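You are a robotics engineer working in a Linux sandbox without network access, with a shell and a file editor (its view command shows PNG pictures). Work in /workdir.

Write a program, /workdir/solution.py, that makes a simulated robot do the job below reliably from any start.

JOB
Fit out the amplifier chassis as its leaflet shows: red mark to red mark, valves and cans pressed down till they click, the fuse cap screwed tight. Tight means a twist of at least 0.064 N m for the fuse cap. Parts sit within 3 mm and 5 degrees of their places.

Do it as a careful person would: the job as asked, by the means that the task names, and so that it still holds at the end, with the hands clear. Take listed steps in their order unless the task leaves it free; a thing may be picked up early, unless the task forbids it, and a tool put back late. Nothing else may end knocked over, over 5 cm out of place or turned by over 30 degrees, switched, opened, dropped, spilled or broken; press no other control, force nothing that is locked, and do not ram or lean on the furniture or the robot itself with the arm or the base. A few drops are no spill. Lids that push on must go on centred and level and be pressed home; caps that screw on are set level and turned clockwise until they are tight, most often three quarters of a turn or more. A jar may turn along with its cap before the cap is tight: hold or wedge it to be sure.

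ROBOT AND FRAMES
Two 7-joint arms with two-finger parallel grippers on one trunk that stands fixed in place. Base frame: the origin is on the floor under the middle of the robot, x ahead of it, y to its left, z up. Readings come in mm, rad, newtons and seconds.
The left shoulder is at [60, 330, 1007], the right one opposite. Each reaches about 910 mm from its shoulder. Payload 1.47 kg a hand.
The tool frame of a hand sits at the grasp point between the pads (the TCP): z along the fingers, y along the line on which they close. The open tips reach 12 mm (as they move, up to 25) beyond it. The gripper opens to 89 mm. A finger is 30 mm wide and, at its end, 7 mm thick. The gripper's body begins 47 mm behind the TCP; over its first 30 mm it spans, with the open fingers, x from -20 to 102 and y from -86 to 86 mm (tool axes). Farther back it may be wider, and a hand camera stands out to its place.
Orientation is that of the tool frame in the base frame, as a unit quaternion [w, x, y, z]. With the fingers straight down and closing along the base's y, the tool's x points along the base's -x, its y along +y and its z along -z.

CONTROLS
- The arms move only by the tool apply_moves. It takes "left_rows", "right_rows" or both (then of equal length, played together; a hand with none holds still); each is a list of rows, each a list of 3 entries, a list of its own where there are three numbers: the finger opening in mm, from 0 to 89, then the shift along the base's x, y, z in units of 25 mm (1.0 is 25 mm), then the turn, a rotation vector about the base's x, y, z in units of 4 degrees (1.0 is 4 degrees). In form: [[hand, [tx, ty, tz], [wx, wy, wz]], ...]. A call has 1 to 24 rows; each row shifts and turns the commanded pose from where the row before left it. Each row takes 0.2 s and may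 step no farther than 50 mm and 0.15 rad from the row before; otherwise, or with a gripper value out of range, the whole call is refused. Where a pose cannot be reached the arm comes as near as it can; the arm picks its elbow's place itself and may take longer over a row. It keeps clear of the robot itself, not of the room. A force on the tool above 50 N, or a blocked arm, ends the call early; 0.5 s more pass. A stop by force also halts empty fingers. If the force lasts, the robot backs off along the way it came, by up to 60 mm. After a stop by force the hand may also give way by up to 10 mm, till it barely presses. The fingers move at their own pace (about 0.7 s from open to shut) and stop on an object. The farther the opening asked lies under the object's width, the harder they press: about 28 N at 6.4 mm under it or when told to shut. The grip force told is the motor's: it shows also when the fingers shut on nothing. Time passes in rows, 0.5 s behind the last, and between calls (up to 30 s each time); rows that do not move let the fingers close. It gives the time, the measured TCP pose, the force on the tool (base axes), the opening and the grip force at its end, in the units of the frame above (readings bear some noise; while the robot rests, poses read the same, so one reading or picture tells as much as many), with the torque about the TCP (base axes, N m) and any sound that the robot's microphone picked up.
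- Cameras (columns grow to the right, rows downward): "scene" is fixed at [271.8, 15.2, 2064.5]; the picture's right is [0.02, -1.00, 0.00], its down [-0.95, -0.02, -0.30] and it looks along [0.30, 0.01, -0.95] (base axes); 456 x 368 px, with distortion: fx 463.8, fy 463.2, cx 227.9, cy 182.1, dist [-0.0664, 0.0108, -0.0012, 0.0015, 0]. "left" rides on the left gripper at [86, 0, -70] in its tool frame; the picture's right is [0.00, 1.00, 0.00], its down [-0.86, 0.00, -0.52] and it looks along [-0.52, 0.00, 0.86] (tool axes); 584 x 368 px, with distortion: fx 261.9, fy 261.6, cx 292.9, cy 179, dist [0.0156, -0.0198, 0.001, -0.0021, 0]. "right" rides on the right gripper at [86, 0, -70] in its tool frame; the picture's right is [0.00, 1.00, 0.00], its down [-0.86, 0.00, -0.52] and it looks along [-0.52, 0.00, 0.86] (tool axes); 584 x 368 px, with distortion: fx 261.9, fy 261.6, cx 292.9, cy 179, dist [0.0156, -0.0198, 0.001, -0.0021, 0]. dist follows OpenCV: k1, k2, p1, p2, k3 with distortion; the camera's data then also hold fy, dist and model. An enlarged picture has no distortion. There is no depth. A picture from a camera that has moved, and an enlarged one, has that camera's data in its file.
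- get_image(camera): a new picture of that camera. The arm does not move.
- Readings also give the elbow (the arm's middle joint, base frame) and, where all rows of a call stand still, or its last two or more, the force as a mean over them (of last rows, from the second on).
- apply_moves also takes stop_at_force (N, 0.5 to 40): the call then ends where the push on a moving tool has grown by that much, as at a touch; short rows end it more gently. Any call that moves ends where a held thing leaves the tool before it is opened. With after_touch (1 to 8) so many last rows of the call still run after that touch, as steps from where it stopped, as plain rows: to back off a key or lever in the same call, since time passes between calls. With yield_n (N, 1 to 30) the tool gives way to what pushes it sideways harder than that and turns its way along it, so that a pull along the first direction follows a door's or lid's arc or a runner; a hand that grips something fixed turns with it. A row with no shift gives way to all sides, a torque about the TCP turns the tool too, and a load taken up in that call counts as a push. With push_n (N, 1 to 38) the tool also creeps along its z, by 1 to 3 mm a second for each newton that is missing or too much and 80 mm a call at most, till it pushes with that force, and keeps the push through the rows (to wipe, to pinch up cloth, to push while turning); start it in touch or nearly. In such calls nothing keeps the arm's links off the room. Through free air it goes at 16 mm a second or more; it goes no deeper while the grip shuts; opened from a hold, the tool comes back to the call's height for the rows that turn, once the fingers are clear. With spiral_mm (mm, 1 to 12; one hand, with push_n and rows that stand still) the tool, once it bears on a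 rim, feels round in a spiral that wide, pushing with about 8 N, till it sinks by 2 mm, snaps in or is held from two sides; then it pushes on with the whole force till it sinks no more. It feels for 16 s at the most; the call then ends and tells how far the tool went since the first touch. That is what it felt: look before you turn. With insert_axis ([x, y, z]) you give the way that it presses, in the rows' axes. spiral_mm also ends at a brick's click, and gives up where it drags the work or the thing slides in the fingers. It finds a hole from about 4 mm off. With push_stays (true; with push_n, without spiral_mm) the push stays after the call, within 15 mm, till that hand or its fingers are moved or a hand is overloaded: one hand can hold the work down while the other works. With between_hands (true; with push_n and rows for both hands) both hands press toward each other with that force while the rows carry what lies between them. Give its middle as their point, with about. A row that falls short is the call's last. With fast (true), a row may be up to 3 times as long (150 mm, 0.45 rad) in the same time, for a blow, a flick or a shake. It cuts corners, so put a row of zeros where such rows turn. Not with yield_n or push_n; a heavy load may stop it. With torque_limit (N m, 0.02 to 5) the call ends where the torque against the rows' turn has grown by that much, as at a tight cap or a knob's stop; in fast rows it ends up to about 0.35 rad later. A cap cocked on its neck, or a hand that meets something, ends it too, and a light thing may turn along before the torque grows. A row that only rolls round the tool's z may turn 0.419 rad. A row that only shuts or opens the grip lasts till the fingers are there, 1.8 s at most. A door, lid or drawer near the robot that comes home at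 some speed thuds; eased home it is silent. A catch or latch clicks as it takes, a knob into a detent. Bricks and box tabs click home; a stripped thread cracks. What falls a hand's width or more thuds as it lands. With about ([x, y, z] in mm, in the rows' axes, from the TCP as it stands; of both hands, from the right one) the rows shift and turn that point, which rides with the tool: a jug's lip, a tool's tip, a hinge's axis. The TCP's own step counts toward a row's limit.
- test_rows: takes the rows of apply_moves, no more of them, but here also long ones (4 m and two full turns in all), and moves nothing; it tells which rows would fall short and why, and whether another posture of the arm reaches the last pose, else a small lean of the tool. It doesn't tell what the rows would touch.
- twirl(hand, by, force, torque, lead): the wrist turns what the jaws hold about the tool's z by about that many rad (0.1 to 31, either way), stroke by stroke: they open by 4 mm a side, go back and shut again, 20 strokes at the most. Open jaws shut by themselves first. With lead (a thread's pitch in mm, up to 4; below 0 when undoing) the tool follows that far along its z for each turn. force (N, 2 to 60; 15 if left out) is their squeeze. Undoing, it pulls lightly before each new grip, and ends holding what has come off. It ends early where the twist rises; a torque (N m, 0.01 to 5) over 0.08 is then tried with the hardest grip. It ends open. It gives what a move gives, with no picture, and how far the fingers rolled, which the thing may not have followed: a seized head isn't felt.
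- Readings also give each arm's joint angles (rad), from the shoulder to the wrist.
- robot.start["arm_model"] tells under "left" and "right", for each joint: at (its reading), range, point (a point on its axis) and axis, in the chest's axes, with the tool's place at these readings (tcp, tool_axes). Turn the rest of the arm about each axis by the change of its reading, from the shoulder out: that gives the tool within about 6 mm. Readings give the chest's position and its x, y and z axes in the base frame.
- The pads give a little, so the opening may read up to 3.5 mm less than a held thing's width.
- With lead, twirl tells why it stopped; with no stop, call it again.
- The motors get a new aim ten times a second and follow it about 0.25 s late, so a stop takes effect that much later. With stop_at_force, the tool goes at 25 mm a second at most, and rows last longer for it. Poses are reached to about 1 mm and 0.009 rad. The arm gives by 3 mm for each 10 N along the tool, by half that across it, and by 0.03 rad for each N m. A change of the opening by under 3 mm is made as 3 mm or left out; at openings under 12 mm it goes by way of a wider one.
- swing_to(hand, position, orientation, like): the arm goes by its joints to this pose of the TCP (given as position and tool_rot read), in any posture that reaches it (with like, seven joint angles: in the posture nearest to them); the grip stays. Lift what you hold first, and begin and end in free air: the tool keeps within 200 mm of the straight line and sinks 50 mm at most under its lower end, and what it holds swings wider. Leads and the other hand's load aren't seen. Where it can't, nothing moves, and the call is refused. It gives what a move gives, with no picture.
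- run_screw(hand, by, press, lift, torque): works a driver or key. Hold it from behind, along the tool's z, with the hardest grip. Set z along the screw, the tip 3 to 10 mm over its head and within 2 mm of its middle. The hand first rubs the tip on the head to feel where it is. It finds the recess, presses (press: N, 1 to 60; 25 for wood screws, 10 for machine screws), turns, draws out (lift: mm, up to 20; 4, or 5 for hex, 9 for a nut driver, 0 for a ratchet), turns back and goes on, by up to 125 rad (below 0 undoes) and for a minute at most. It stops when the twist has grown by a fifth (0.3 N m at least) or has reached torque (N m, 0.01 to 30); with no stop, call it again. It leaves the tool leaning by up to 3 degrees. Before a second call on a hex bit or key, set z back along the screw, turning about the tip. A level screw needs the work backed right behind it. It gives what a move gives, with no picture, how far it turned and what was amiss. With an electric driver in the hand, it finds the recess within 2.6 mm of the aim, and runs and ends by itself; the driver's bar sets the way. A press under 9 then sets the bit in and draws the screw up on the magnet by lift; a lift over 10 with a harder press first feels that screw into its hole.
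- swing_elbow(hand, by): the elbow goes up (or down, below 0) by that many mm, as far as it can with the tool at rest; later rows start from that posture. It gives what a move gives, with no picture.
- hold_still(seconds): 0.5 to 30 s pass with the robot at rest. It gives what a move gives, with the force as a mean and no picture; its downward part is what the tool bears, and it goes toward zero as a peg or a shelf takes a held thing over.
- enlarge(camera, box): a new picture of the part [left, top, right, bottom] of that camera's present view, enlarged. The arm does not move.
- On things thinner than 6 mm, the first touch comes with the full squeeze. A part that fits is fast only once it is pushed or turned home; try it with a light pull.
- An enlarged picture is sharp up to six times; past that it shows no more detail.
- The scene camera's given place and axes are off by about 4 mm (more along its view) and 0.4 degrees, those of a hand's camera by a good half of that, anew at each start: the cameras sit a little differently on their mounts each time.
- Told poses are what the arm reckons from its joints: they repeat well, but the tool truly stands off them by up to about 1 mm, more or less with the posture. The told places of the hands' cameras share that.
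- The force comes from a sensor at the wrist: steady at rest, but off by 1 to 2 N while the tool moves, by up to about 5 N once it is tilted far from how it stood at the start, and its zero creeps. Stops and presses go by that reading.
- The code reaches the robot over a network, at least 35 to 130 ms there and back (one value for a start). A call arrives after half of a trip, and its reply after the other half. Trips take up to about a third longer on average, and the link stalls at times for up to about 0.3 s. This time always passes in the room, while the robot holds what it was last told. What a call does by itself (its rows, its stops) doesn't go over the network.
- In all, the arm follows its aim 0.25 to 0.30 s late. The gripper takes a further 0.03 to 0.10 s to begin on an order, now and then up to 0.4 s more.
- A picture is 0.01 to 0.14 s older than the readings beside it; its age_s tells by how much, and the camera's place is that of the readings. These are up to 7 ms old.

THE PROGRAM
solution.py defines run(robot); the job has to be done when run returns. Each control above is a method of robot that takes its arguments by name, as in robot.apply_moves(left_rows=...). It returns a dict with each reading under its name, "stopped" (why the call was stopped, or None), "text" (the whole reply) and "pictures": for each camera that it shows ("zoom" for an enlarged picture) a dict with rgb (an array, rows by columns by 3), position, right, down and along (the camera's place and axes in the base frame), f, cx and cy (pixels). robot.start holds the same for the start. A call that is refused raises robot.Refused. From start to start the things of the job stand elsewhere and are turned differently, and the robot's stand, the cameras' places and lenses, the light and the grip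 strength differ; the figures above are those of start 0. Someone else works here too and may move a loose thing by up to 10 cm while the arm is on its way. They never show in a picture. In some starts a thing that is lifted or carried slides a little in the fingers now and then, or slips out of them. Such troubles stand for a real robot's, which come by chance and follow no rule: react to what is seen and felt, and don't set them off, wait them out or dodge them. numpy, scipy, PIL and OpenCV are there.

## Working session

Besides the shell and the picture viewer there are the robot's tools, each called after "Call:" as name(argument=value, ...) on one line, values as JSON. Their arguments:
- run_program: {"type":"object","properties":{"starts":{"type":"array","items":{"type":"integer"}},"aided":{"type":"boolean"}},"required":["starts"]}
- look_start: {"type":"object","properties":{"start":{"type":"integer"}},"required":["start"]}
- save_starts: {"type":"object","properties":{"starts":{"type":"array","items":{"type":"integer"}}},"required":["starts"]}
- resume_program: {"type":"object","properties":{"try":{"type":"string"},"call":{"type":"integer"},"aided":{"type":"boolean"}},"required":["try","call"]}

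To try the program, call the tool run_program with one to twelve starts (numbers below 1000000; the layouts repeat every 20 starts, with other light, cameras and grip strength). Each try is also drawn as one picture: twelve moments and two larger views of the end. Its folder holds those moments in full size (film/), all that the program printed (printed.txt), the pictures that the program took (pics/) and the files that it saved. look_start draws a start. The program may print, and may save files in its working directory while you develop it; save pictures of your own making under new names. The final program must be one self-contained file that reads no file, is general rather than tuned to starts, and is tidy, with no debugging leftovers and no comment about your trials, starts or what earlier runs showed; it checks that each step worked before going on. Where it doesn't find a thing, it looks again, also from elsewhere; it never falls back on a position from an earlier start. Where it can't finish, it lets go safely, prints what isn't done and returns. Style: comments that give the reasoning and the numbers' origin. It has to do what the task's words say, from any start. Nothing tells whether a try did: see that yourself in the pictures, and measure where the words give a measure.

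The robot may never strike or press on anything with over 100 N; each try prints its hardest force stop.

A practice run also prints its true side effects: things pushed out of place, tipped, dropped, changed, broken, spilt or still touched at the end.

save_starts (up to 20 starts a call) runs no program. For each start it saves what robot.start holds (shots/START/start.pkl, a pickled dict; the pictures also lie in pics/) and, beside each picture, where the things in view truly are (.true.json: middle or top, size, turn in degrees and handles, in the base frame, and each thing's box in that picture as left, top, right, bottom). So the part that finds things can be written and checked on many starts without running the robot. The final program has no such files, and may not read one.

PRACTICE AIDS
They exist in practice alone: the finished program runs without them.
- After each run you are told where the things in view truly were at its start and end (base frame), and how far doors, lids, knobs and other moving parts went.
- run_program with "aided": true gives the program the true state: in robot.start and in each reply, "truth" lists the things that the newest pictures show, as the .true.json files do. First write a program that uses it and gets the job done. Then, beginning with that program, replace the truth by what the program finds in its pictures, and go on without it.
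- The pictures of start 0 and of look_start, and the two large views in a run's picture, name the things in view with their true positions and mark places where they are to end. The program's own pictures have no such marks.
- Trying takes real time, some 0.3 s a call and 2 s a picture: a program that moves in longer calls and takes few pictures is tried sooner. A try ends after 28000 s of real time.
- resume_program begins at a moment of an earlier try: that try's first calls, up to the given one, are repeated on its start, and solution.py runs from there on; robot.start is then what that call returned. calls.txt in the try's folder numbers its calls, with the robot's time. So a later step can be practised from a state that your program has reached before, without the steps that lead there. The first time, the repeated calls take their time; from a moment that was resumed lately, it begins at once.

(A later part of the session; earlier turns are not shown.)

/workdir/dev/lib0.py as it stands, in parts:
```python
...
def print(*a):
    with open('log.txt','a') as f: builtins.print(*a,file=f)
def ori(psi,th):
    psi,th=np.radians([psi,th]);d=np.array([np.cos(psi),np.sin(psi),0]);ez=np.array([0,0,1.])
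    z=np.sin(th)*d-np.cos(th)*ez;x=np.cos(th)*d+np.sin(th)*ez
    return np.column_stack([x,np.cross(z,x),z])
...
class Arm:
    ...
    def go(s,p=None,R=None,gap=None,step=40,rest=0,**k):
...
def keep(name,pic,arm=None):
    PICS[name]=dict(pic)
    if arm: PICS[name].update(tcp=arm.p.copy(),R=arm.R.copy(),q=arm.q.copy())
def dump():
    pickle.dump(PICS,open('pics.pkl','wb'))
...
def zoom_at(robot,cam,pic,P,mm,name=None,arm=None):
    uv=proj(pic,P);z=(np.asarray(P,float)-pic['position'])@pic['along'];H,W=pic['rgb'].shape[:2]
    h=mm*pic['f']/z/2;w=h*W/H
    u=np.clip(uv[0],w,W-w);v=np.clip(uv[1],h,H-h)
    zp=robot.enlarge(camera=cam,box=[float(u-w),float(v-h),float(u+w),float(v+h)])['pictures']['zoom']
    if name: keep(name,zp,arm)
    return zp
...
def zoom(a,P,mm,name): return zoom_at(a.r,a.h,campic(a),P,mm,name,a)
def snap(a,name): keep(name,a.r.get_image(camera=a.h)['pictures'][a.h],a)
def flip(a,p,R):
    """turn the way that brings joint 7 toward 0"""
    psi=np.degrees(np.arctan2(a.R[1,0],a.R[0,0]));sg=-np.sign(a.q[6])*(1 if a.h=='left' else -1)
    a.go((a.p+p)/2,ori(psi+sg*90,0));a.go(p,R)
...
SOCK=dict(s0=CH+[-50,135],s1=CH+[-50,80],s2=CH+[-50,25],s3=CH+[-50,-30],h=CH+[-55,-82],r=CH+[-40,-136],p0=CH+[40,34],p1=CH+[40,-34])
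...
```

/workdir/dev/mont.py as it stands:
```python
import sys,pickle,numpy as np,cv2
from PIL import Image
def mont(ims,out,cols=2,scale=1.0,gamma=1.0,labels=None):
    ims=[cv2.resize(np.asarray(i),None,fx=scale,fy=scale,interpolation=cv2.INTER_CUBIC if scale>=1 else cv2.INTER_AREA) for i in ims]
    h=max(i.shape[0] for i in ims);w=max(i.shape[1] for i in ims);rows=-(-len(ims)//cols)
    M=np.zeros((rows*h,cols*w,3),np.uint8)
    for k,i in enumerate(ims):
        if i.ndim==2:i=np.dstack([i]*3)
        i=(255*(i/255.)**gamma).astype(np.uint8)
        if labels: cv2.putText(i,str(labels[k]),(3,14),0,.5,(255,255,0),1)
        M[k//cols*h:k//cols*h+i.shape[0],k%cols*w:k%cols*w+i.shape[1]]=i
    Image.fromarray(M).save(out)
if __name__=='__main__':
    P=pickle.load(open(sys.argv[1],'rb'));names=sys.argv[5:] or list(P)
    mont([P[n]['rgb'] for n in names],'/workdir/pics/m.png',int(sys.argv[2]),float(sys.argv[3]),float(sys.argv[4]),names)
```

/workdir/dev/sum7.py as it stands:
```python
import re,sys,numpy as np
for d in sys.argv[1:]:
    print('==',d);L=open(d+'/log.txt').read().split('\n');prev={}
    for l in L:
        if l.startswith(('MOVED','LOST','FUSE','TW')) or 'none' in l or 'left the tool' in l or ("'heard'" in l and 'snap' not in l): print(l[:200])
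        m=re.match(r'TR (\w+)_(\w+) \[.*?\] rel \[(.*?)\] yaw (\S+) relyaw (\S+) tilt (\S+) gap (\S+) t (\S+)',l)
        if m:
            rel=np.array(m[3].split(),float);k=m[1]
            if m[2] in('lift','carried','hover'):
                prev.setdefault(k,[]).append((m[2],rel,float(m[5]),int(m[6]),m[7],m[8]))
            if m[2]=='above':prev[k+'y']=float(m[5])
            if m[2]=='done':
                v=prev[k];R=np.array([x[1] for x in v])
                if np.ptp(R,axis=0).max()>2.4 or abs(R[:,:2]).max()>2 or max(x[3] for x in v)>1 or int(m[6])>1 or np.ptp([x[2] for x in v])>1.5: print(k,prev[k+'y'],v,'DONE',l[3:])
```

View /workdir/pics/m1.png

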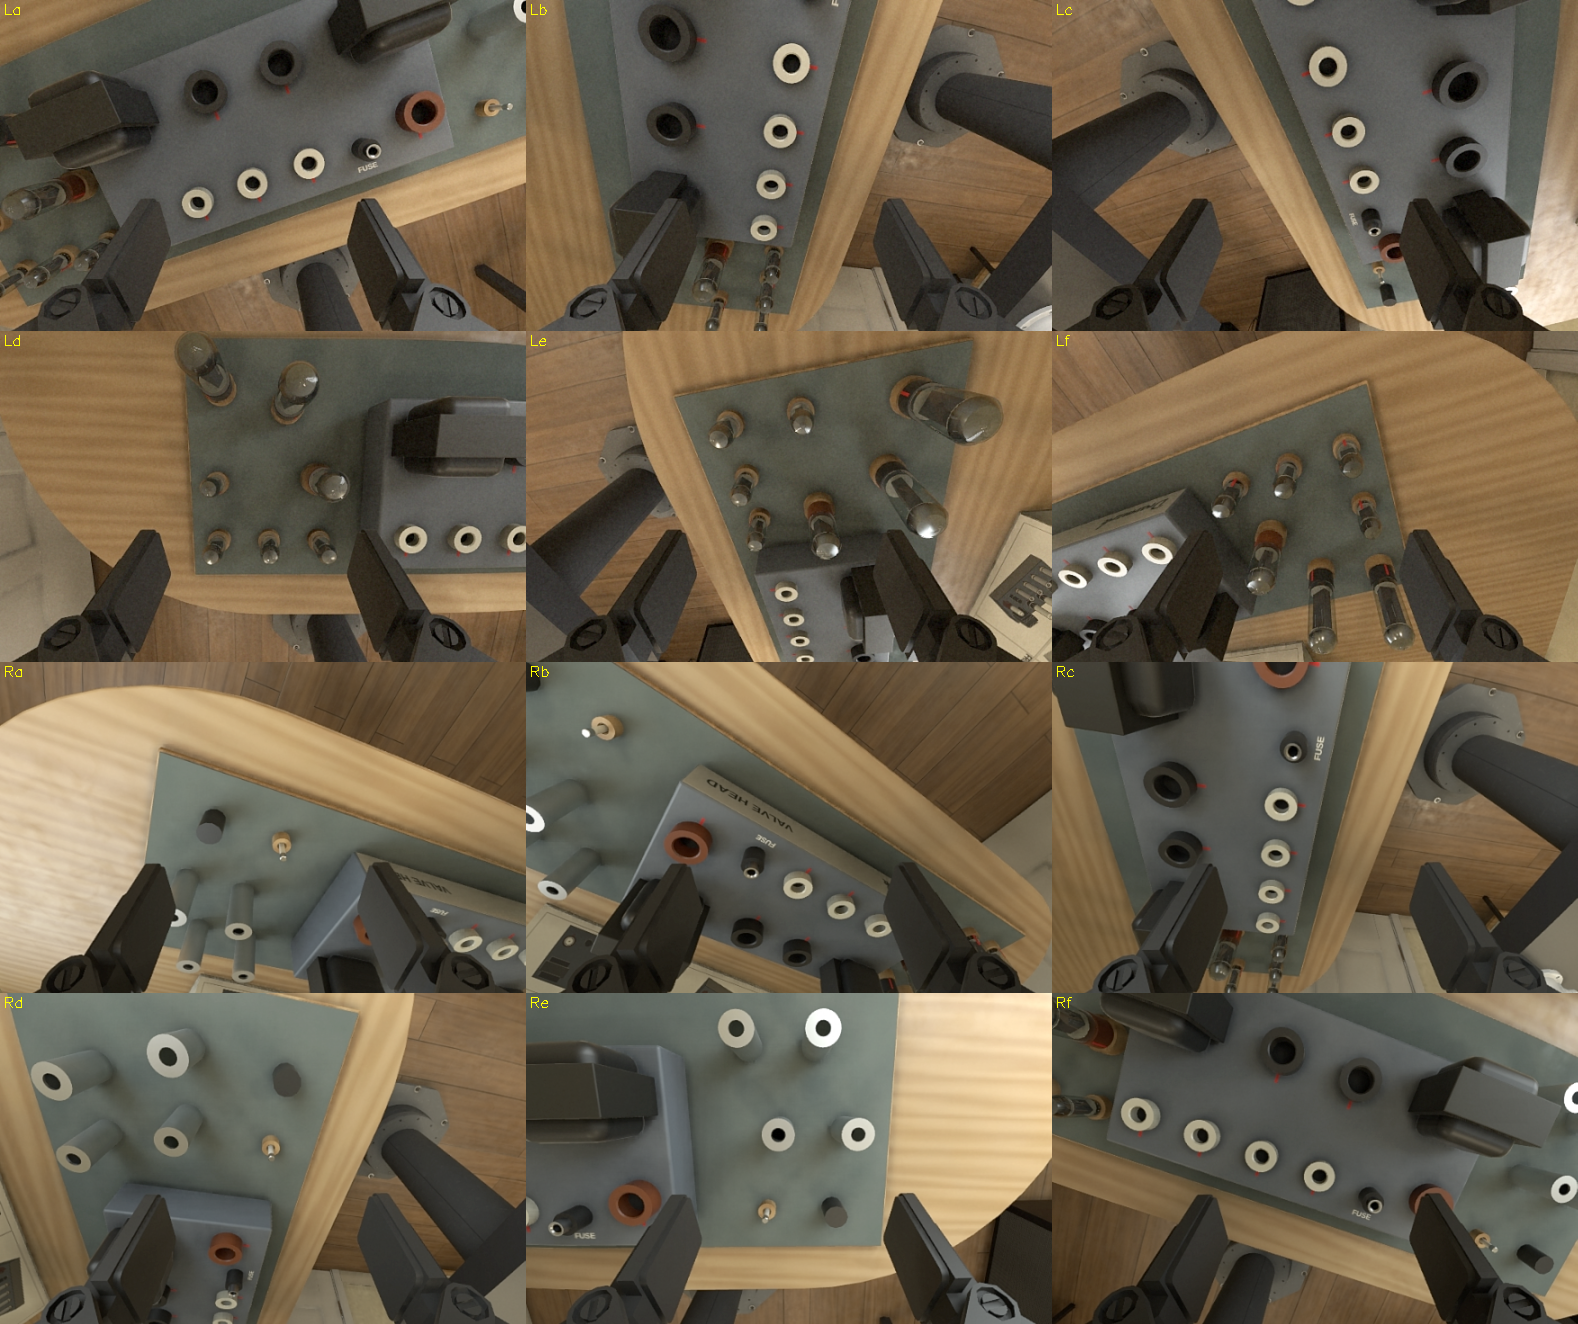

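View /workdir/pics/m.png

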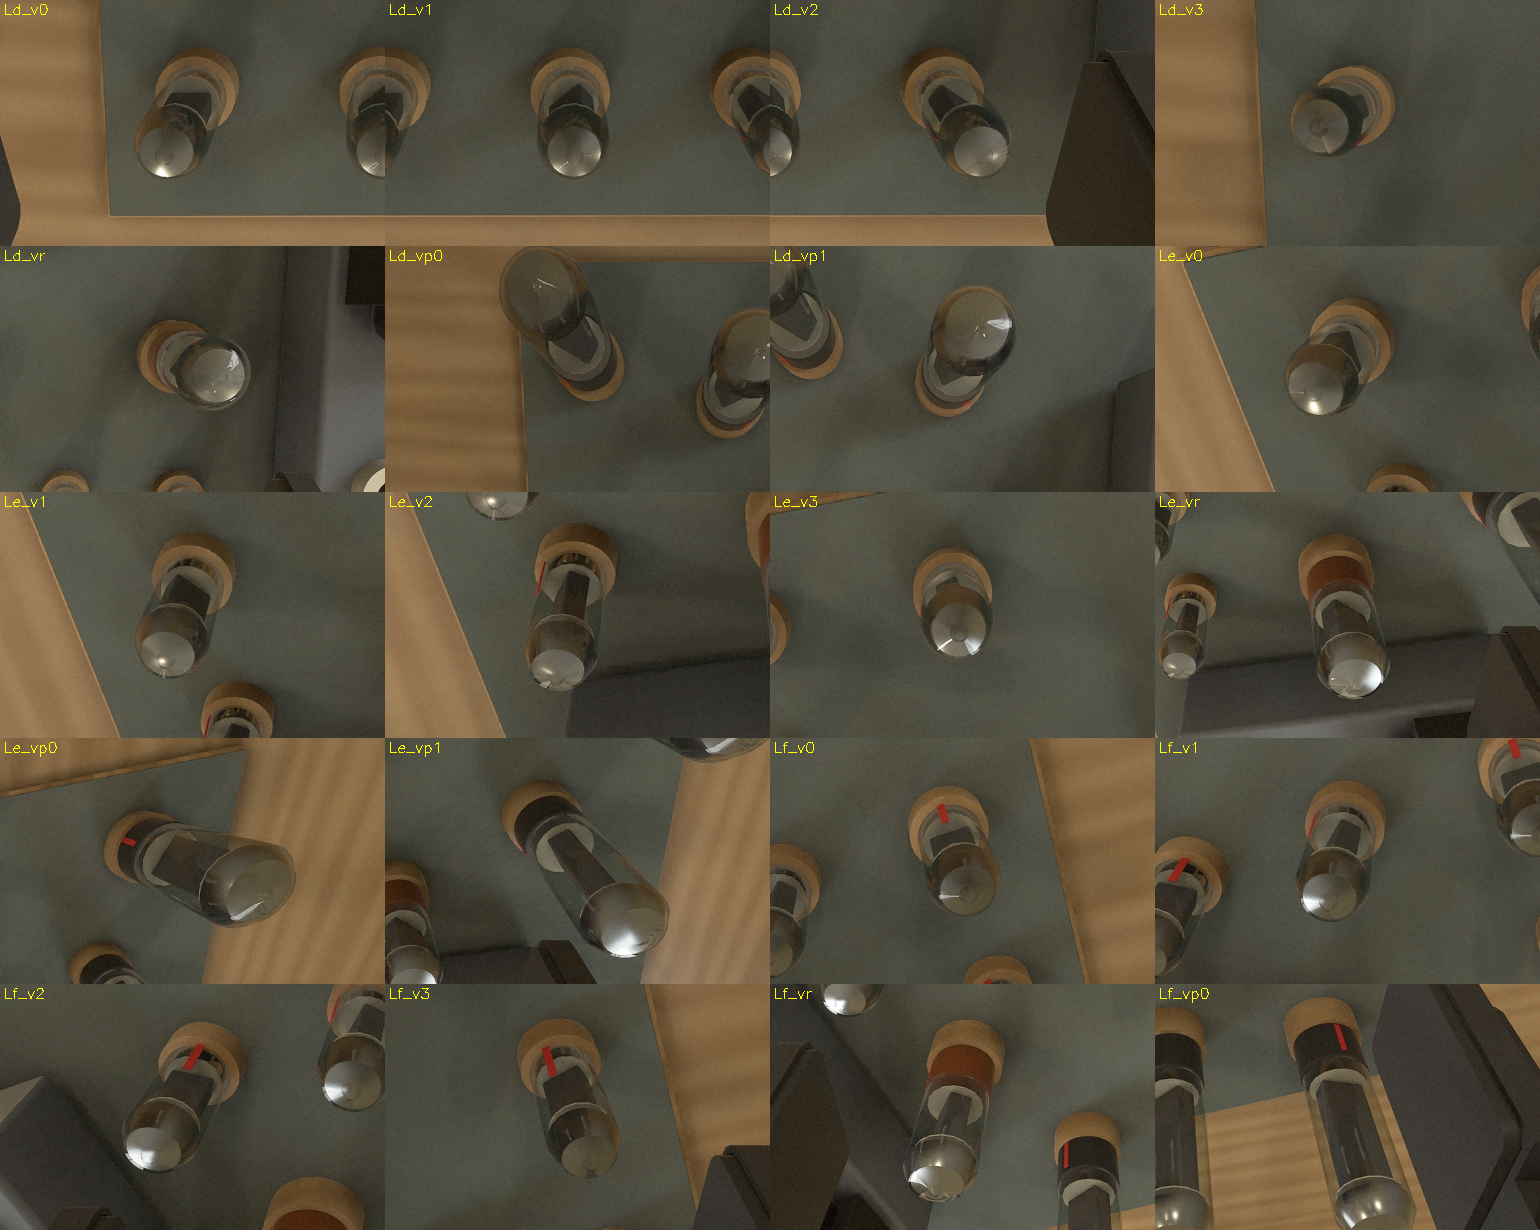

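```bash
cd /workdir; python3 - <<'E'
import pickle,sys
sys.path.insert(0,'dev')
from mont import mont
A=pickle.load(open('runs/007_start0/pics.pkl','rb'));B=pickle.load(open('runs/011_start0/pics.pkl','rb'))
n=['f1z','f2z','c1z','pa1z','r1z','s1z']
mont([A[k]['rgb'] for k in n]+[B[k]['rgb'] for k in ['a','F20','end']],'pics/m.png',3,.9,.75,n+['a','F20','end'])
E
python3 dev/sum7.py runs/014_start6 runs/014_start2 | cut -c1-700
```

```text
== runs/014_start6
FUSE -13.0
TW [623.4 -96.4 847.9] 12.27 the twist at the wrist rose to the torque asked for None
3po -90.3 [('lift', array([  0.4,  -0.5, -27.3]), -90.2, 0, '30.8', '139.2'), ('carried', array([  1.1,  -0.1, -28.3]), -95.1, 0, '30.8', '142.3'), ('hover', array([  0.4,  -0.2, -27.7]), -95.3, 0, '30.8', '144.8')] DONE 3po_done [718.0, 20.0, 853.0] rel [  0.9   0.  -27. ] yaw -95.0 relyaw -95.1 tilt 0 gap 45.6 t 154.3
9sc -99.9 [('lift', array([ -0.4,   0.2, -16.9]), -100.7, 0, '26.5', '288.0'), ('carried', array([ -2.9,  -1.6, -15.3]), -100.9, 0, '26.5', '290.9'), ('hover', array([ -2.5,  -1.6, -15.7]), -100.9, 0, '26.5', '292.0')] DONE 9sc_done [628.0, 120.0, 834.0] rel [ -2.4  -1.8 -14.9] yaw -71.0 relyaw -100.6 tilt 0 gap 40.5 t 303.8
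== runs/014_start2
FUSE -13.600000000000023
TW [622.2 -96.5 850.8] 12.27 the twist at the wrist rose to the torque asked for None
12sc -95.3 [('lift', array([  79.1,    8.2, -170.7]), -90.3, 0, '0.0', '369.6'), ('carried', array([   0. ,   55. , -110.2]), -89.8, 0, '0.0', '372.1'), ('hover', array([ -0.3,  54.1, -73.7]), -90.0, 0, '0.0', '373.3')] DONE 12sc_done [628.0, 11.0, 834.0] rel [  0.2  55.1 -45.1] yaw -75.0 relyaw -90.1 tilt 0 gap 40.9 t 386.6
```

View /workdir/pics/m.png

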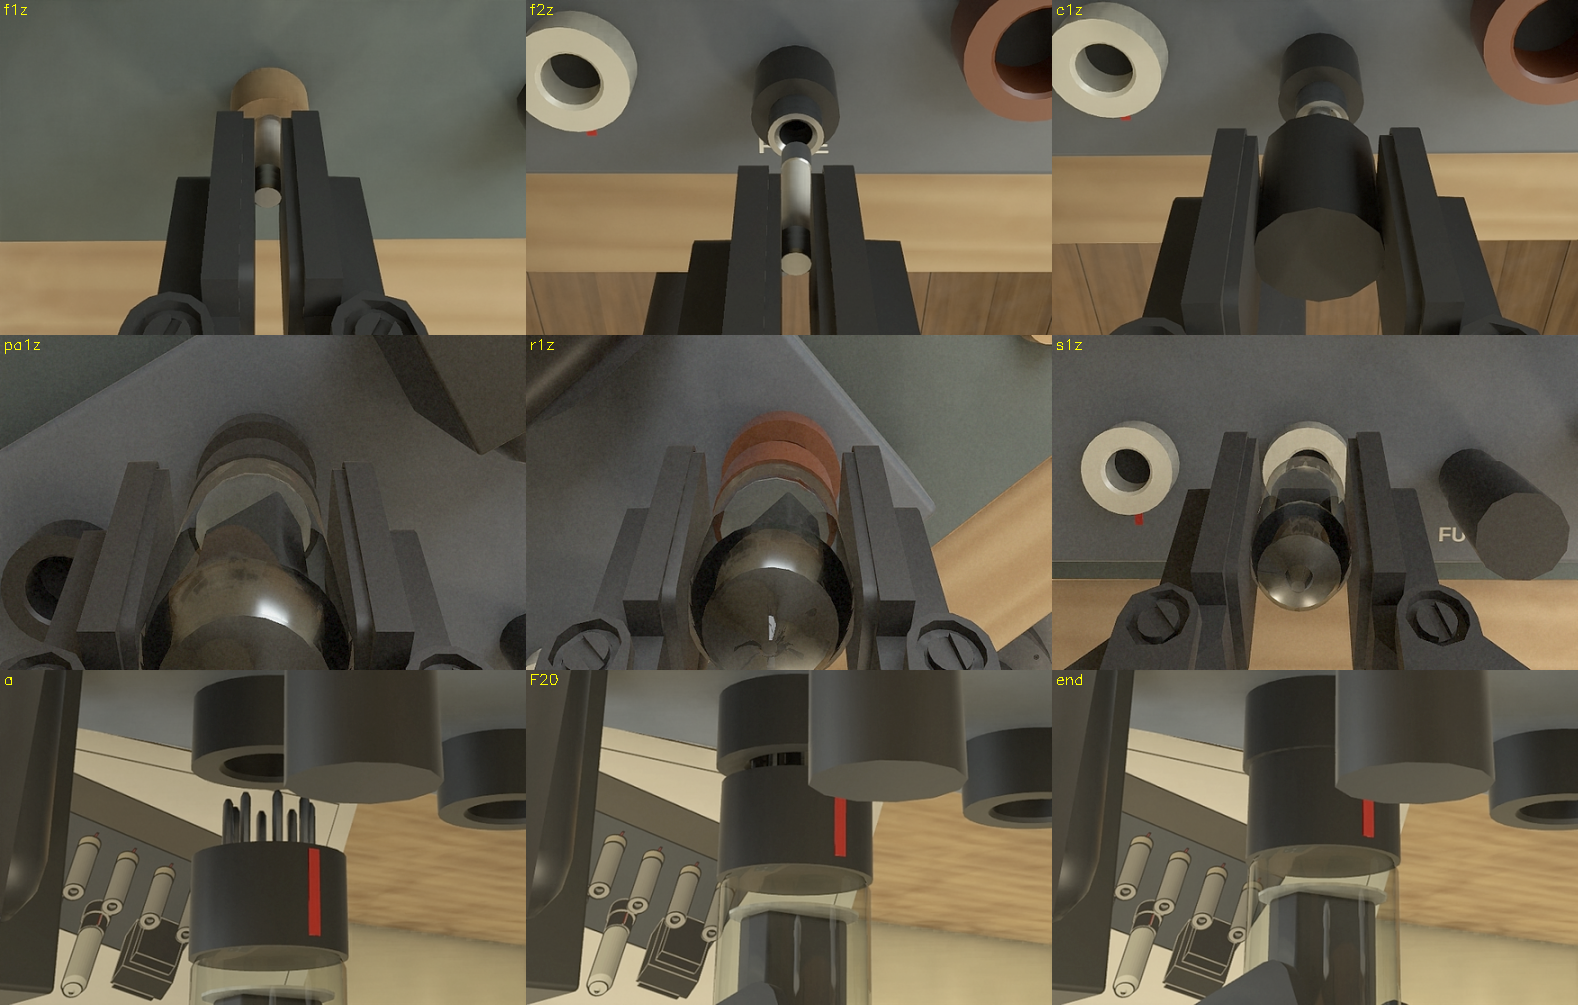

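```bash
cd /workdir; df -h . /tmp | cat; du -sh runs; cat > dev/e8a.py <<'E'
def station(a,cam,target,off=15):
    cam=np.array(cam,float);d=np.array(target,float)-cam
    R=ori(np.degrees(np.arctan2(d[1],d[0]))/2,121+np.degrees(np.arctan2(d[2],np.hypot(*d[:2])))-off)
    r=a.go(cam-R@[86,0,-70],R);print('Q',a.q,r[a.h+'_elbow'])
def run(robot):
    L=Arm(robot,'left');Rt=Arm(robot,'right')
    sc=robot.start['pictures']['scene']
    for n,P,mm in [('S3',(698,-14,760),400),('Sl',(698,260,780),270),('Sr',(698,-280,770),270),('Sl6',(640,260,770),180)]: zoom_at(robot,'scene',sc,P,mm,n)
    keep('Sfull',robot.enlarge(camera='scene',box=[0,0,456,368])['pictures']['zoom'])
    flip(L,np.array([520,360,1000]),ori(0,10));flip(Rt,np.array([520,-360,1000]),ori(0,10))
    for a,sg in((L,1),(Rt,-1)):
        for y in(sg*110,-sg*110):
            for s in('s0','r'):
                station(a,[410,-14+y,933],[*SOCK[s],820]);snap(a,'%s%d%s'%(a.h[0],y,s))
        station(a,[410,-14+sg*110,933],[678,-14,820])
        if a is L:
            for y in(170,390):
                station(a,[420,y,930],[680,270,770]);zoom(a,[680,270,790],220,'v%d'%y)
        a.go([520,sg*360,1000],ori(0,10))
    dump()
E
cd dev; cat lib0.py e8a.py > ../solution.py
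```

```text
Filesystem      Size  Used Avail Use% Mounted on
/dev/vda        252G  2.1G   80G   3% /
/dev/vda        252G  2.1G   80G   3% /
640M	runs
```

Call:
run_program(starts=[1], aided=true)

```text
start 1: the program ran to its end; ended at 41 s after 33 calls; force stops 0; side effects: none; picture: runs/015_start1/film.png
truly, at the start (base frame, mm): fuse middle [608.0, -254.0, 764.0], turned -90.0 degrees; small valve middle [608.0, 321.0, 779.0], turned -90.0 degrees; small valve middle [608.0, 261.0, 779.0], turned -50.0 degrees; small valve middle [608.0, 201.0, 779.0], turned -125.0 degrees; small valve middle [678.0, 321.0, 779.0], turned -75.0 degrees; screening can middle [773.0, -239.0, 774.0], turned -90.0 degrees; screening can middle [773.0, -304.0, 774.0], turned -90.0 degrees; screening can middle [693.0, -269.0, 774.0], turned -90.0 degrees; screening can middle [693.0, -334.0, 774.0], turned -90.0 degrees; power valve middle [783.0, 316.0, 803.0], turned -120.0 degrees; power valve middle [763.0, 241.0, 803.0], turned -65.0 degrees; rectifier valve middle [683.0, 206.0, 792.0], turned -45.0 degrees; fuse cap middle [608.0, -324.0, 761.0], turned -90.0 degrees
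truly, at the end (base frame, mm): fuse middle [608.0, -254.0, 764.0], turned -90.0 degrees; small valve middle [608.0, 321.0, 779.0], turned -90.0 degrees; small valve middle [608.0, 261.0, 779.0], turned -50.0 degrees; small valve middle [608.0, 201.0, 779.0], turned -125.0 degrees; small valve middle [678.0, 321.0, 779.0], turned -75.0 degrees; screening can middle [773.0, -239.0, 774.0], turned -90.0 degrees; screening can middle [773.0, -304.0, 774.0], turned -90.0 degrees; screening can middle [693.0, -269.0, 774.0], turned -90.0 degrees; screening can middle [693.0, -334.0, 774.0], turned -90.0 degrees; power valve middle [783.0, 316.0, 803.0], turned -120.0 degrees; power valve middle [763.0, 241.0, 803.0], turned -65.0 degrees; rectifier valve middle [683.0, 206.0, 792.0], turned -45.0 degrees; fuse cap middle [608.0, -324.0, 761.0], turned -90.0 degrees; amplifier chassis middle [678.0, -14.0, 803.0], turned -90.0 degrees; amplifier board middle [698.0, -14.0, 751.0], turned -90.0 degrees
```

```bash
cd /workdir; cut -c1-210 runs/015_start1/log.txt; python3 dev/mont.py runs/015_start1/pics.pkl 3 0.9 0.8
```

```text
left go [ 493.5  502.4 1016. ] err [-0.9  -0.3  -0.55] [ 0.    0.16 -0.16] f [0.  0.3 0.1] m [-0.04  0.   -0.01] g 88.9  {'clock': 3.6}
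left go [518.7 359.6 999.4] err [-1.3 -0.4 -0.6] [ 0.24  0.13 -0.09] f [ 0.1 -0.2  0. ] m [ 0.02  0.02 -0.01] g 88.9  {'clock': 6.6}
right go [ 423.1 -495.1 1062. ] err [ 0.05 -0.55  0.55] [-0.08  0.24  0.03] f [-0.4  0.1  0.1] m [-0.01 -0.05  0.  ] g 88.9  {'clock': 9.6}
right go [ 520.6 -360.7  999.7] err [ 0.6 -0.7 -0.3] [-0.13  0.02  0.22] f [-0.1  0.1 -0.4] m [ 0.   -0.05 -0.02] g 88.9  {'clock': 12.6}
left go [460.6  97.4 835.1] err [-1.2  -1.56  0.1 ] [-0.37  0.35 -0.31] f [-1.2 -0.6 -0.2] m [-0.02 -0.07  0.08] g 88.9  {'clock': 16.3}
Q [ 0.08  0.41  0.81  2.65 -2.22  1.48  2.81] [206.1, 280.9, 1261.2]
left go [469.   69.3 843.9] err [-1.48 -0.29  0.01] [0.31 0.13 0.23] f [-1.  -0.6 -0.7] m [-0.08 -0.09  0.14] g 88.9  {'clock': 17.8}
Q [ 0.04  0.4   0.59  2.75 -2.96  1.5   2.91] [212.9, 295.0, 1260.1]
left go [468.5 -96.3 843.2] err [-1.15  0.93 -0.24] [ 0.09 -0.09  0.42] f [-1.6 -0.7 -0.6] m [ 0.01 -0.1  -0.01] g 88.9  {'clock': 19.8}
Q [ 0.63  1.09  0.81  1.68 -1.99  2.08  2.47] [260.1, 135.0, 1110.1]
left go [ 463.1 -127.1  835.8] err [-0.45 -0.06 -0.15] [ 0.03  0.01 -0.  ] f [-0.8 -0.6 -0.1] m [-0.02 -0.06  0.09] g 88.9  {'clock': 21.3}
Q [ 0.41  0.87  0.85  2.07 -2.25  1.66  2.46] [271.0, 196.1, 1167.9]
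left go [469.8  84.  840.2] err [-0.78 -0.05 -0.69] [0.01 0.31 0.1 ] f [-1.3 -1.2 -0.7] m [-0.05 -0.1   0.18] g 88.9  {'clock': 23.4}
Q [-0.    0.43  0.75  2.72 -2.63  1.53  2.85] [218.1, 295.1, 1257.1]
left go [465.5 179.  828.6] err [-1.04  0.36 -1.13] [0.08 0.   0.18] f [-0.6 -0.6  0.1] m [-0.01 -0.02  0.06] g 88.9  {'clock': 24.6}
Q [-0.1   0.32  0.83  2.75 -2.21  1.41  2.85] [189.1, 303.9, 1274.1]
left go [466.4 292.8 829.1] err [ -0.99 -86.79  -1.19] [ 0.27  0.43 10.08] f [-1.1 -0.6 -0.5] m [-0.03 -0.1   0.1 ] g 88.9  {'clock': 26.2, 'left hand out of reach, approached as far as the arm can': 'row 4 (ro
Q [-0.6   0.11  0.7   2.96 -3.06  1.24  3.06] [138.0, 342.1, 1293.9]
left go [467.8 291.7 832.9] err [ -52.2  -68.3 -167.1] [ -1.28 -64.88  -2.05] f [-1.  -0.7 -0.5] m [-0.02 -0.1   0.11] g 88.9  {'clock': 27.1, 'left hand out of reach, approached as far as the arm can': 'row 1 
right go [470.9 -97.2 843.6] err [1.25 0.03 0.16] [ 0.07 -0.01  0.09] f [-0.1  0.3 -0.1] m [-0.01 -0.02 -0.07] g 88.9  {'clock': 30.0}
Q [ 1.38  1.22 -0.68  2.59  0.5  -1.65  0.82] [148.1, -53.1, 1069.9]
right go [ 464.4 -127.1  835.9] err [ 0.85 -0.06 -0.05] [-0.12 -0.24  0.17] f [-0.4  0.2 -0.1] m [-0.01 -0.03 -0.07] g 88.9  {'clock': 31.5}
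Q [ 1.6   1.   -0.54  2.59  1.09 -1.1   0.52] [78.2, -58.0, 1127.0]
right go [462.1  99.3 834.2] err [ 0.3   0.34 -0.8 ] [ 0.16  0.04 -0.03] f [0.  0.5 0. ] m [ 0.    0.01 -0.07] g 88.9  {'clock': 33.5}
Q [ 1.67  1.12 -0.48  1.8   1.55 -0.93 -0.24] [56.9, -45.0, 1092.1]
right go [470.9  69.8 843.6] err [ 0.42  0.21 -0.29] [ 0.04  0.02 -0.  ] f [-0.2  0.6  0.2] m [ 0.01  0.02 -0.08] g 88.9  {'clock': 35.0}
Q [ 1.39  1.44 -0.35  1.    1.97 -1.4  -0.77] [130.9, -41.1, 997.0]
right go [ 471.7 -112.6  840.7] err [ 1.12 -0.55 -0.19] [ 0.2  -0.08 -0.12] f [-0.1  0.2  0. ] m [ 0.    0.01 -0.03] g 88.9  {'clock': 37.0}
Q [ 1.74  1.3  -0.77  2.66  0.77 -1.21  0.98] [47.1, -36.0, 1048.1]
right go [ 520.7 -359.   998.7] err [ 0.7  1.  -1.3] [-0.1  -0.21 -0.12] f [ 0.   0.1 -0.2] m [-0.01  0.   -0.02] g 88.9  {'clock': 41.0}
```

View /workdir/pics/m.png

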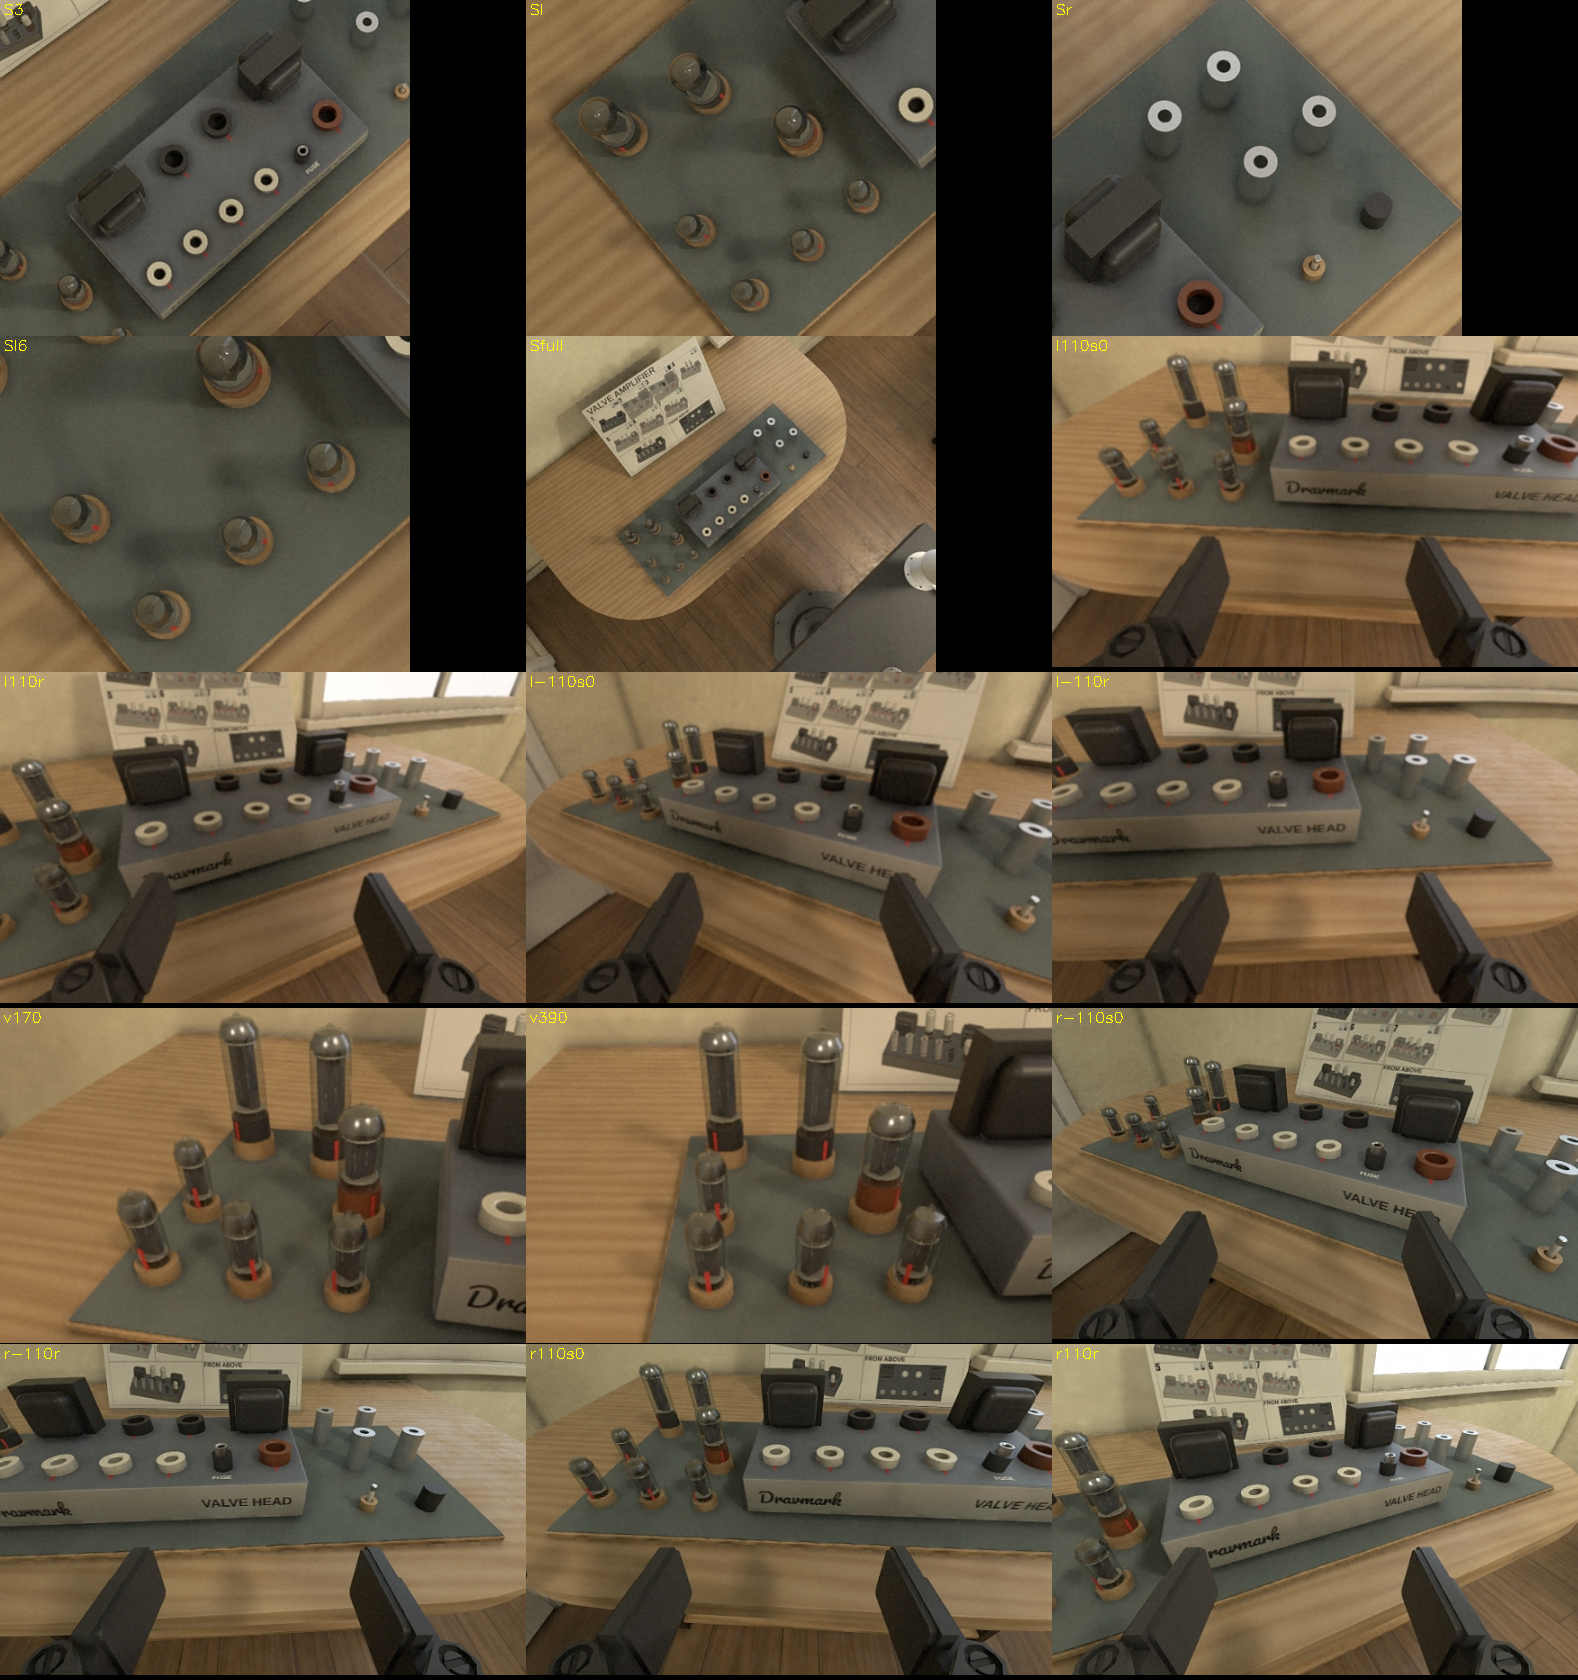

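```bash
cd /workdir; cat dev/kin.py | head -40; grep -h swing runs/0*/calls.txt | head -5 | cut -c1-300; cat > dev/ik.py <<'E'
import numpy as np,pickle
from scipy.spatial.transform import Rotation as Rot
from scipy.optimize import least_squares
from reach import ori
np.set_printoptions(precision=2,suppress=True,linewidth=170)
S=pickle.load(open('/workdir/shots/0/start.pkl','rb'))
def fk(h,q):
    m=S['arm_model'][h];R=np.eye(3);t=np.zeros(3);P=[]
    for a,p,ax,qq in zip(m['at'],m['point'],m['axis'],q):
        p=np.array(p);ax=np.array(ax)/np.linalg.norm(ax);P.append(R@p+t+[0,0,1007])
        Ri=Rot.from_rotvec(ax*(qq-a)).as_matrix();t=R@(p-Ri@p)+t;R=R@Ri
    return R@np.array(m['tcp'])+t+[0,0,1007],R@np.array(m['tool_axes']).T,np.array(P)
def ik(h,p,R,like,w=np.array([0,0,1,0,0,0,0])):
    def f(q):
        a,B,_=fk(h,q);return np.r_[(a-p)/10,Rot.from_matrix(B@R.T).as_rotvec()*30,(q-like)*(w*.3+.01)]
    return least_squares(f,like).x
def station(cam,target,th,k=.5,p0=0):
    cam=np.array(cam,float);d=np.array(target,float)-cam
    R=ori(np.degrees(np.arctan2(d[1],d[0]))*k+p0,th);return cam-R@[86,0,-70],R
if __name__=='__main__':
  for h,sg in(('left',1),('right',-1)):
    qp=ik(h,[520,360*sg,1000],ori(0,10),np.array([0,0,0,1.6,0,1.2,0]));print(h,'park',qp)
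    for x,z,th in((410,933,78),(430,925,74),(450,915,72)):
      for y in(sg*90,-sg*90):
        for T in((628,121,820),(638,-150,820)):
            p,R=station([x,-14+y,z],T,th);q=ik(h,p,R,np.array([sg*.9,.7,0,2.4,-sg*.9,-1.1,0]))
            path=np.array([fk(h,qp+(q-qp)*s)[0] for s in np.linspace(0,1,11)])
            print(x,y,T[1],p,q,'elb',fk(h,q)[2][3],'path max x',path[:,0].max().round(),path[np.argmax(path[:,0])])
E
cd dev; python3 ik.py
```

```text
import numpy as np, pickle
from scipy.spatial.transform import Rotation as Rot
from scipy.optimize import least_squares
S=pickle.load(open('/workdir/shots/0/start.pkl','rb'))
def fk(m,q):
    R=np.eye(3);t=np.zeros(3);pts=[]
    for a,p,ax,qq in zip(m['at'],m['point'],m['axis'],q):
        p=np.array(p);ax=np.array(ax);ax/=np.linalg.norm(ax)
        pts.append(R@p+t)
        Ri=Rot.from_rotvec(ax*(qq-a)).as_matrix()
        t=R@(p-Ri@p)+t;R=R@Ri
    return R@np.array(m['tcp'])+t+[0,0,1007], R@np.array(m['tool_axes']).T, np.array(pts)+[0,0,1007]
if __name__=='__main__':
    for h in ('left','right'):
        m=S['arm_model'][h]
        p,R,pts=fk(m,np.zeros(7));print(p.round(1),R.round(2),pts.round(1),sep='\n')
    for i in range(20):
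        s=pickle.load(open(f'/workdir/shots/{i}/start.pkl','rb'))
        print(i,s['left_joint angles'],s['right_joint angles'])
left park [-0.07 -0.18 -0.    2.18  0.01  0.96 -0.08]
410 90 121 [460.33  81.14 834.33] [ 1.08  0.86  0.    2.37  1.17 -1.39  0.08] elb [ 180.77  104.44 1159.09] path max x 617.0 [616.9  136.59 893.56]
410 90 -150 [456.78  56.74 834.33] [ 0.8   0.84  0.    2.58  0.4  -1.62  0.11] elb [ 236.66  147.55 1162.23] path max x 617.0 [617.32 187.08 879.67]
410 -90 121 [456.58 -84.27 834.33] [ 1.25  1.34  0.    1.04  1.77 -1.48 -0.77] elb [ 153.04   47.79 1024.16] path max x 747.0 [ 747.21   -3.45 1030.45]
410 -90 -150 [ 460.34 -109.03  834.33] [ 1.25  1.02  0.    1.8   1.24 -1.24 -0.31] elb [ 146.45   66.44 1114.98] path max x 659.0 [659.44  63.59 952.71]
430 90 121 [473.31  80.86 823.04] [ 1.05  0.84  0.    2.34  1.15 -1.31  0.04] elb [ 185.36  109.97 1163.42] path max x 617.0 [617.17 138.71 895.48]
430 90 -150 [469.91  58.49 823.04] [ 0.74  0.82 -0.    2.58  0.32 -1.53  0.08] elb [ 243.53  160.86 1169.18] path max x 616.0 [616.12 196.53 879.28]
430 -90 121 [469.71 -86.05 823.04] [ 1.23  1.39  0.    0.89  1.83 -1.45 -0.86] elb [ 160.65   49.89 1008.28] path max x 762.0 [ 762.17   -1.34 1044.65]
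430 -90 -150 [ 473.33 -108.73  823.04] [ 1.23  1.01  0.    1.8   1.23 -1.16 -0.33] elb [ 152.7    70.42 1119.34] path max x 657.0 [657.27  67.68 950.23]
450 90 121 [489.69  80.94 811.58] [ 1.02  0.86  0.    2.3   1.14 -1.26  0.01] elb [ 194.84  112.4  1158.87] path max x 623.0 [622.91 143.15 896.93]
450 90 -150 [486.21  59.02 811.58] [ 0.68  0.83 -0.    2.54  0.23 -1.48  0.05] elb [ 254.96  171.68 1166.75] path max x 621.0 [620.59 206.67 879.4 ]
450 -90 121 [486.   -86.58 811.58] [ 1.19  1.55  0.    0.56  1.87 -1.47 -1.04] elb [168.99  56.98 960.37] path max x 793.0 [ 792.91   -0.73 1075.23]
450 -90 -150 [ 489.71 -108.79  811.58] [ 1.19  1.02  0.    1.78  1.2  -1.11 -0.34] elb [ 162.29   72.46 1115.64] path max x 660.0 [660.13  16.17 926.69]
right park [-0.07 -0.18 -0.    2.18  0.01  0.96 -0.08]
410 -90 121 [456.58 -84.27 834.33] [ 0.7   0.85  0.    2.63  0.3  -1.69  0.1 ] elb [ 254.55 -165.2  1160.56] path max x 618.0 [ 617.69 -206.97  874.35]
410 -90 -150 [ 460.34 -109.03  834.33] [ 1.02  0.84  0.    2.46  1.1  -1.43  0.14] elb [ 192.4  -113.64 1162.71] path max x 611.0 [ 611.04 -152.99  883.18]
410 90 121 [460.33  81.14 834.33] [ 1.23  0.97  0.    1.94  1.18 -1.27 -0.22] elb [ 151.58  -74.24 1128.6 ] path max x 648.0 [648.4  -76.57 939.22]
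410 90 -150 [456.78  56.74 834.33] [ 1.24  1.21  0.    1.31  1.74 -1.44 -0.62] elb [ 154.58  -52.87 1060.33] path max x 722.0 [722.31 -11.92 997.45]
430 -90 121 [469.71 -86.05 823.04] [ 0.64  0.82  0.    2.63  0.21 -1.59  0.06] elb [ 260.05 -179.81 1168.28] path max x 616.0 [ 616.29 -216.62  874.31]
430 -90 -150 [ 473.33 -108.73  823.04] [ 0.99  0.82  0.    2.44  1.08 -1.35  0.11] elb [ 196.39 -119.96 1167.85] path max x 611.0 [ 611.16 -155.1   885.4 ]
430 90 121 [473.31  80.86 823.04] [ 1.2   0.96  0.    1.94  1.17 -1.19 -0.24] elb [ 157.96  -78.86 1133.18] path max x 646.0 [646.15 -81.   936.85]
430 90 -150 [469.91  58.49 823.04] [ 1.22  1.24  0.    1.22  1.79 -1.39 -0.69] elb [ 162.06  -54.14 1052.55] path max x 733.0 [ 733.09  -13.91 1006.22]
450 -90 121 [486.   -86.58 811.58] [ 0.58  0.83  0.    2.59  0.13 -1.53  0.03] elb [ 270.01 -191.96 1166.47] path max x 620.0 [ 620.48 -226.74  874.79]
450 -90 -150 [ 489.71 -108.79  811.58] [ 0.96  0.84  0.    2.39  1.06 -1.3   0.08] elb [ 205.68 -123.22 1163.87] path max x 617.0 [ 616.84 -159.68  887.1 ]
450 90 121 [489.69  80.94 811.58] [ 1.16  0.97  0.    1.92  1.13 -1.14 -0.24] elb [ 168.04  -81.26 1129.66] path max x 649.0 [648.81 -87.24 934.11]
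450 90 -150 [486.21  59.02 811.58] [ 1.18  1.3   0.    1.09  1.82 -1.38 -0.76] elb [ 171.7   -55.43 1033.86] path max x 750.0 [ 749.76  -17.37 1016.37]
```

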